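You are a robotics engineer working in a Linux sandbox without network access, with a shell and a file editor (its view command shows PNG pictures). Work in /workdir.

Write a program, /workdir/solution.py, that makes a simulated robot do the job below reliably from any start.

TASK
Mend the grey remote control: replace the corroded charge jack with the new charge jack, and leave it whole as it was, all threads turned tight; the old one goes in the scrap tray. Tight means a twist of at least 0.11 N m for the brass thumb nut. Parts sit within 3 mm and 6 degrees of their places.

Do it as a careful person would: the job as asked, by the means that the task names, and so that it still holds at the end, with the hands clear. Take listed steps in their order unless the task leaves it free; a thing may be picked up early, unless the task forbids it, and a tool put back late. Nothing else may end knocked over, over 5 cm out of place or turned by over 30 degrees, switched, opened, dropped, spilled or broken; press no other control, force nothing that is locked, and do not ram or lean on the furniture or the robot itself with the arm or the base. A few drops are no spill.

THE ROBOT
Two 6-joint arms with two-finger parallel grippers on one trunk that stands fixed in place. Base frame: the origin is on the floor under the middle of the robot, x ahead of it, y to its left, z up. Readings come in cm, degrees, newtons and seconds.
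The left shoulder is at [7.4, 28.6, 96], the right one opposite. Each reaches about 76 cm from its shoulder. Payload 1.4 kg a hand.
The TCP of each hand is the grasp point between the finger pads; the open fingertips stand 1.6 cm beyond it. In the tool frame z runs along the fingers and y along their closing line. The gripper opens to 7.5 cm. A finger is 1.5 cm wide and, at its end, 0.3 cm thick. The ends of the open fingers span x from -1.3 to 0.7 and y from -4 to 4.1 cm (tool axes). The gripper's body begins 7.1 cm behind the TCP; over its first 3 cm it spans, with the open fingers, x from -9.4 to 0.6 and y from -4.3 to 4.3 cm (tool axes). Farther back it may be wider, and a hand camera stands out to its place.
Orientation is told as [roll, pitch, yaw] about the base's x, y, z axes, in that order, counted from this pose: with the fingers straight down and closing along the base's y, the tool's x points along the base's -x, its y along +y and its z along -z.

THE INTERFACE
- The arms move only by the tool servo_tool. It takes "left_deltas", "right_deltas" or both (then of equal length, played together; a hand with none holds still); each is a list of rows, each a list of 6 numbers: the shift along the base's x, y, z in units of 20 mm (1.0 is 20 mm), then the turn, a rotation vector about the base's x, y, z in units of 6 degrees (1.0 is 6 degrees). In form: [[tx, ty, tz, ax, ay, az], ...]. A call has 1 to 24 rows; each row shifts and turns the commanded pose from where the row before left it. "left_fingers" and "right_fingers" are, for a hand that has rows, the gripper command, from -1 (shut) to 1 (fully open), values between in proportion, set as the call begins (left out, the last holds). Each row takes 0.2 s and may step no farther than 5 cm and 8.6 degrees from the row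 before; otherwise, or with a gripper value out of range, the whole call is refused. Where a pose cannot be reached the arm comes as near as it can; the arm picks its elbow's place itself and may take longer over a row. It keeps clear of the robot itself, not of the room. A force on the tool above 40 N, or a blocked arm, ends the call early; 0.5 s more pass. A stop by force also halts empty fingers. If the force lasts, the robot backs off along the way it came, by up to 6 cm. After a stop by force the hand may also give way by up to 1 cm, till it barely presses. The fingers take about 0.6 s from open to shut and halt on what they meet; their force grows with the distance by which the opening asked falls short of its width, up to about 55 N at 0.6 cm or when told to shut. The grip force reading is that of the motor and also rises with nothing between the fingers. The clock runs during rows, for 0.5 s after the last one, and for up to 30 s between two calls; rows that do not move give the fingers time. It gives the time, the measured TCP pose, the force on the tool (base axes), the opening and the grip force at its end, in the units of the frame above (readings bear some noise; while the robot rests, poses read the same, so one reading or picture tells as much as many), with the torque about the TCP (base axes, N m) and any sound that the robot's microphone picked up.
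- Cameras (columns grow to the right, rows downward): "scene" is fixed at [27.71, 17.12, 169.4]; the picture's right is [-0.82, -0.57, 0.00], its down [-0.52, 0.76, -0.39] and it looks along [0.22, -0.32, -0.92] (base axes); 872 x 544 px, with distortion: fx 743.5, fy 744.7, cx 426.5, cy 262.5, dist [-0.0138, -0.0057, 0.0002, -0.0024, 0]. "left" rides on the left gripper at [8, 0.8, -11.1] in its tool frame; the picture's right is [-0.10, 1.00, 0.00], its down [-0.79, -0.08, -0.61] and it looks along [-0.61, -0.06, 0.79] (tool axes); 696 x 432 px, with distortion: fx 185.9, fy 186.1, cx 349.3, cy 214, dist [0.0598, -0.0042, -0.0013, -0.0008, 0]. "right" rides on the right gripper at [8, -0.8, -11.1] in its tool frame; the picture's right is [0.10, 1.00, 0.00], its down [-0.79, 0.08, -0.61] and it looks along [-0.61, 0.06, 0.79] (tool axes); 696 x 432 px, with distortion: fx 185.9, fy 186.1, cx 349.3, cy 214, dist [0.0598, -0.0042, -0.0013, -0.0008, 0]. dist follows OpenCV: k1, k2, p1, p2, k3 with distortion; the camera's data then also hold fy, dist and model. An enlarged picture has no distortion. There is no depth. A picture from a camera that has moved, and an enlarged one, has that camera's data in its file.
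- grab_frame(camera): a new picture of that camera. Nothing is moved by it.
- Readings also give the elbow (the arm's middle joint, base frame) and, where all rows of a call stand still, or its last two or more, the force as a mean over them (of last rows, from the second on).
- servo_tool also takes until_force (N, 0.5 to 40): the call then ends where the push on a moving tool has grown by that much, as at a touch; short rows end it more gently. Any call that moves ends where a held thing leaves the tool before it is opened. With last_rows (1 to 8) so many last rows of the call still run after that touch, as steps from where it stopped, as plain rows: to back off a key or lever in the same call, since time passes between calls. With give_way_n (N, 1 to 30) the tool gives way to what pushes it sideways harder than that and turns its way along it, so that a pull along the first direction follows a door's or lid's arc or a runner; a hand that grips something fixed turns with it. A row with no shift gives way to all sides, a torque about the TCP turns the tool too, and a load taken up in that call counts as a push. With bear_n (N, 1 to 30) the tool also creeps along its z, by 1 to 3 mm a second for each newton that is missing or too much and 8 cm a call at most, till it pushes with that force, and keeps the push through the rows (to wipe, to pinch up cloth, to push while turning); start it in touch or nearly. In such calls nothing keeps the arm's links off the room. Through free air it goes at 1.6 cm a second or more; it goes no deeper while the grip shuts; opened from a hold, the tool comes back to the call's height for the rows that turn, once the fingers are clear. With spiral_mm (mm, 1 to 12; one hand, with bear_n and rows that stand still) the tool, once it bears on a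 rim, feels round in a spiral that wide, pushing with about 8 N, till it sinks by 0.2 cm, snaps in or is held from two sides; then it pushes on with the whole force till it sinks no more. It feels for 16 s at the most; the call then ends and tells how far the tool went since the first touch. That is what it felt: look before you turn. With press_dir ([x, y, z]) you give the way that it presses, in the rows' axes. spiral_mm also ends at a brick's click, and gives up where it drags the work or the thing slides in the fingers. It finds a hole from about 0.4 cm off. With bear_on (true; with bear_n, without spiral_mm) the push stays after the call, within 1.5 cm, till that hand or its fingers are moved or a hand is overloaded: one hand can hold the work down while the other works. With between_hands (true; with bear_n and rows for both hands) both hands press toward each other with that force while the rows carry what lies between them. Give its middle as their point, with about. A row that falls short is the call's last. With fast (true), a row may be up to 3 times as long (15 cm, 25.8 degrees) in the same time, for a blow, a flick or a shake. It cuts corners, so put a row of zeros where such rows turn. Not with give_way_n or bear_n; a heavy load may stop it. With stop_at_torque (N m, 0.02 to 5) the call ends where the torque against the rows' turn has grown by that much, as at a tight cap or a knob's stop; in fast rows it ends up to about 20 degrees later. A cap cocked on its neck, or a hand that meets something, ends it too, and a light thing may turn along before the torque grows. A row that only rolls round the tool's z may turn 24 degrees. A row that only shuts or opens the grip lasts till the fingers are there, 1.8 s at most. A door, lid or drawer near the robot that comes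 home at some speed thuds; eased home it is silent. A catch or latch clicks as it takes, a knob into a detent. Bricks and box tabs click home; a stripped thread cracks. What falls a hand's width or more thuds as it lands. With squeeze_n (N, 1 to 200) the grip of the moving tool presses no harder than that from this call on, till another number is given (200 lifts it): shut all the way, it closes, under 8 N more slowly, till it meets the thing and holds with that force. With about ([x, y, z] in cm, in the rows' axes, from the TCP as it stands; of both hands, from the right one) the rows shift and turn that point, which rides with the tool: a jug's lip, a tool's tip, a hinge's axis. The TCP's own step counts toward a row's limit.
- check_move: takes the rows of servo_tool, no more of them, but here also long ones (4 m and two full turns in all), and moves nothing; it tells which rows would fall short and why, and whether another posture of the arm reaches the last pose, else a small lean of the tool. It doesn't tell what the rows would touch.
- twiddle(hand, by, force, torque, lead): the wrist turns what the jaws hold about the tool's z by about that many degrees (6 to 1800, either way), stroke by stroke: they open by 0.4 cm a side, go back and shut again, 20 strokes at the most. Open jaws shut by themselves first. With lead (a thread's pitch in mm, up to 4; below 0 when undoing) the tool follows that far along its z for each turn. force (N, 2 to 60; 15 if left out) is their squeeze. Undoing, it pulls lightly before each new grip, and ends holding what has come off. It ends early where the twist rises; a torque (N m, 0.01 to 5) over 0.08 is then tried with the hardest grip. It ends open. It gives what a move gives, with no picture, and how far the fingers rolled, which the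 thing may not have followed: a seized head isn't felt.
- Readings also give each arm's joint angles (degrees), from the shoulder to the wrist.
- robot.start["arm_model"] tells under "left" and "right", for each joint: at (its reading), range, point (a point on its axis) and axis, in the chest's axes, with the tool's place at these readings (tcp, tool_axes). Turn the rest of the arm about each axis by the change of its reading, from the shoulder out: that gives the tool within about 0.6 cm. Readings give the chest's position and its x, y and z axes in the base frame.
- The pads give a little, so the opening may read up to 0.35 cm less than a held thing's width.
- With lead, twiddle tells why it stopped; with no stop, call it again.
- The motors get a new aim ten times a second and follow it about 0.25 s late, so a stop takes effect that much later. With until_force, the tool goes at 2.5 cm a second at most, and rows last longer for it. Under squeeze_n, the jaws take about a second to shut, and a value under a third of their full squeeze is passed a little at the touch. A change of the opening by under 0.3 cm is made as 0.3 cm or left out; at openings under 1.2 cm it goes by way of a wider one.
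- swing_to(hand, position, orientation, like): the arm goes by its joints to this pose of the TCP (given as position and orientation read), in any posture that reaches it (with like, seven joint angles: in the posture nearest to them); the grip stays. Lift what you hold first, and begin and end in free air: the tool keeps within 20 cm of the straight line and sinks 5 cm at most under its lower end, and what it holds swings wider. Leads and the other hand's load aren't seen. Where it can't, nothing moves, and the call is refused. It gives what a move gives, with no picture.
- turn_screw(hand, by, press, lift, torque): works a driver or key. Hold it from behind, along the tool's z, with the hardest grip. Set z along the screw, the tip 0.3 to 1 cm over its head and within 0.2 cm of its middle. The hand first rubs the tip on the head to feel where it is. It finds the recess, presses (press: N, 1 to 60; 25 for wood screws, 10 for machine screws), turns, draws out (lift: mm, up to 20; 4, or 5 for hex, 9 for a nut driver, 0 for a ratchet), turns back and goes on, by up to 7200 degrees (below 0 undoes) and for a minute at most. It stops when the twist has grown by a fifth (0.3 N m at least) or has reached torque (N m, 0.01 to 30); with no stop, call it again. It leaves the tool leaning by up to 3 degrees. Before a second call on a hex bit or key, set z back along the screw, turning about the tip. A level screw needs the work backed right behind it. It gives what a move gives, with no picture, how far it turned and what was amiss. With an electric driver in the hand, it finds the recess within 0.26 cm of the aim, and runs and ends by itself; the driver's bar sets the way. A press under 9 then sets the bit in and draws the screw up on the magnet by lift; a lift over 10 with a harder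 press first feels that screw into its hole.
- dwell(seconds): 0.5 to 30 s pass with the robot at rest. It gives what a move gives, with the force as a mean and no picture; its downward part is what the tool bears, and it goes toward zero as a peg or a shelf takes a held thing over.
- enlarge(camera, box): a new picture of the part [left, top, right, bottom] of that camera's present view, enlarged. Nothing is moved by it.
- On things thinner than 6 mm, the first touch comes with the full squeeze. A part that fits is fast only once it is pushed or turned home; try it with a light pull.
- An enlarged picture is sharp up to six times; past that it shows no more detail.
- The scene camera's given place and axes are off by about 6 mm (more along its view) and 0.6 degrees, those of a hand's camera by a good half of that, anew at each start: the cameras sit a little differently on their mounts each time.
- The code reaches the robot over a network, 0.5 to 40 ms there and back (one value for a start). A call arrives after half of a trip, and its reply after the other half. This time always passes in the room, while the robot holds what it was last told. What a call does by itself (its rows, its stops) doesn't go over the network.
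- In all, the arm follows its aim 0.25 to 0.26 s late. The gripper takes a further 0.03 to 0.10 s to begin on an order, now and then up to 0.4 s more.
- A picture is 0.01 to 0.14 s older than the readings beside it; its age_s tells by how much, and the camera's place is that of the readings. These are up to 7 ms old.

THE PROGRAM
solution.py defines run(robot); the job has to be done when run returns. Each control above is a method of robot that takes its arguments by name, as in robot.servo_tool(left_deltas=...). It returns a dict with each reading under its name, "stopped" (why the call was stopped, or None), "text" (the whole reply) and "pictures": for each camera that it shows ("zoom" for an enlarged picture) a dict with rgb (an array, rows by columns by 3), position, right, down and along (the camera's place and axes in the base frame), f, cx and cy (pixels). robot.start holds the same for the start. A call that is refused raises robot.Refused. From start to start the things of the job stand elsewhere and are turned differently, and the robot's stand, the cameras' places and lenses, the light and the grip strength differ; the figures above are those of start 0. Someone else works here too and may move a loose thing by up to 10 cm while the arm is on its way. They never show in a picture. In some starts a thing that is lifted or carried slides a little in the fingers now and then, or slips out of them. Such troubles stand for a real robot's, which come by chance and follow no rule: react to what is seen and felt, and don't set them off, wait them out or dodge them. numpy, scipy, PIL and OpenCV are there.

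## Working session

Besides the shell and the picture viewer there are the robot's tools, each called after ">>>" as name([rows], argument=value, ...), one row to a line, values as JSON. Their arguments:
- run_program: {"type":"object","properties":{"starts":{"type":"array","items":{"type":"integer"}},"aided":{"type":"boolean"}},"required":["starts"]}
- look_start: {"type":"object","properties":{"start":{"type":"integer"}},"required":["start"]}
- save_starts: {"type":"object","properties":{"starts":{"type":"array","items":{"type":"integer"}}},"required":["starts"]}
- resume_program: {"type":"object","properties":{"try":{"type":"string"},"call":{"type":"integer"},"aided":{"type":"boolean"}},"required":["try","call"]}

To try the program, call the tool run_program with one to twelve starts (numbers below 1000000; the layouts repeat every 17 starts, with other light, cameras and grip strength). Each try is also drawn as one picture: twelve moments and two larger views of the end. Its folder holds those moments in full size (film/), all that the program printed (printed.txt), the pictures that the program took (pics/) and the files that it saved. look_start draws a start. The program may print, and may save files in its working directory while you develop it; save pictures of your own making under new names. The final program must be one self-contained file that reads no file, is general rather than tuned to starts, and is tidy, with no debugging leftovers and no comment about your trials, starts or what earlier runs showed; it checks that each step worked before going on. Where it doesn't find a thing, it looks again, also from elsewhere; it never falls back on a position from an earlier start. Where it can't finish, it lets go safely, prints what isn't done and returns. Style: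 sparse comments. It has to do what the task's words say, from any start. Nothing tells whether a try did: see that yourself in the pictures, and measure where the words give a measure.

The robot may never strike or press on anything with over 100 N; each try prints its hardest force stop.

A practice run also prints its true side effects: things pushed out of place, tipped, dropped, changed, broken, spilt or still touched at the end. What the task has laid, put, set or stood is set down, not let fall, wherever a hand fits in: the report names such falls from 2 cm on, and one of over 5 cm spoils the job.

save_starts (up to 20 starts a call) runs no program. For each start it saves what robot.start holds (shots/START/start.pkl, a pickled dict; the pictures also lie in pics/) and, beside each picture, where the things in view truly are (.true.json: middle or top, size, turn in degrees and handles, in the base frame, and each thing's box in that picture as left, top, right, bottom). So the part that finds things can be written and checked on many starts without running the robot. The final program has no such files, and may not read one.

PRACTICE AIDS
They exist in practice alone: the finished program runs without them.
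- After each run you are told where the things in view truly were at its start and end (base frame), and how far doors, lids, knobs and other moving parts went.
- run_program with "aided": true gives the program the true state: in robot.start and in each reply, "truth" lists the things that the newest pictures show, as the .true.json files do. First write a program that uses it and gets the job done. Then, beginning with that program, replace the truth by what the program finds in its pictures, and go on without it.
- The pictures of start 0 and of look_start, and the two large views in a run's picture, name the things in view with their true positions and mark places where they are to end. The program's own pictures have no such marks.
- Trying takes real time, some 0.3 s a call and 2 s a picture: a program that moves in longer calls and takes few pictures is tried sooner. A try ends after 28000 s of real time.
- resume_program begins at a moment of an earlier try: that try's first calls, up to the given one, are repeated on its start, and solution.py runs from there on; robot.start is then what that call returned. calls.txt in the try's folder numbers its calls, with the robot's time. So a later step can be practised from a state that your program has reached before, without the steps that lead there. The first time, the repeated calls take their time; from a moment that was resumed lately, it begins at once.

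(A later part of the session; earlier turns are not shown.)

View /workdir/dev/ends094.png

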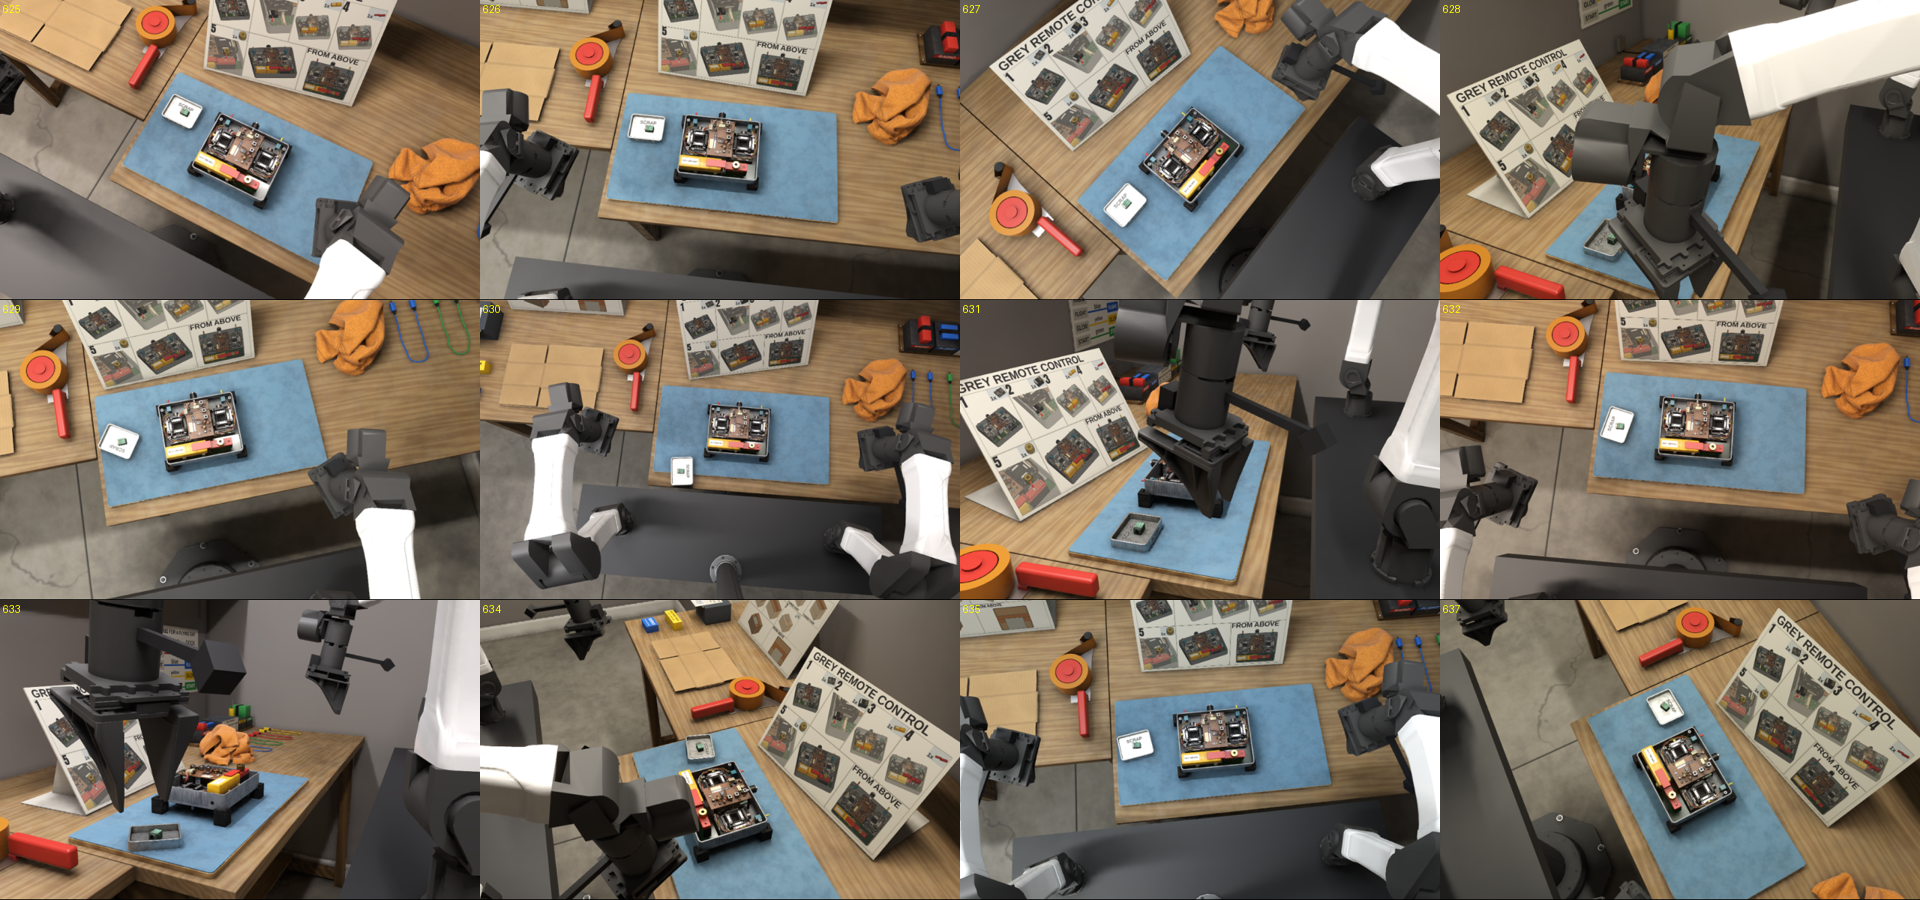

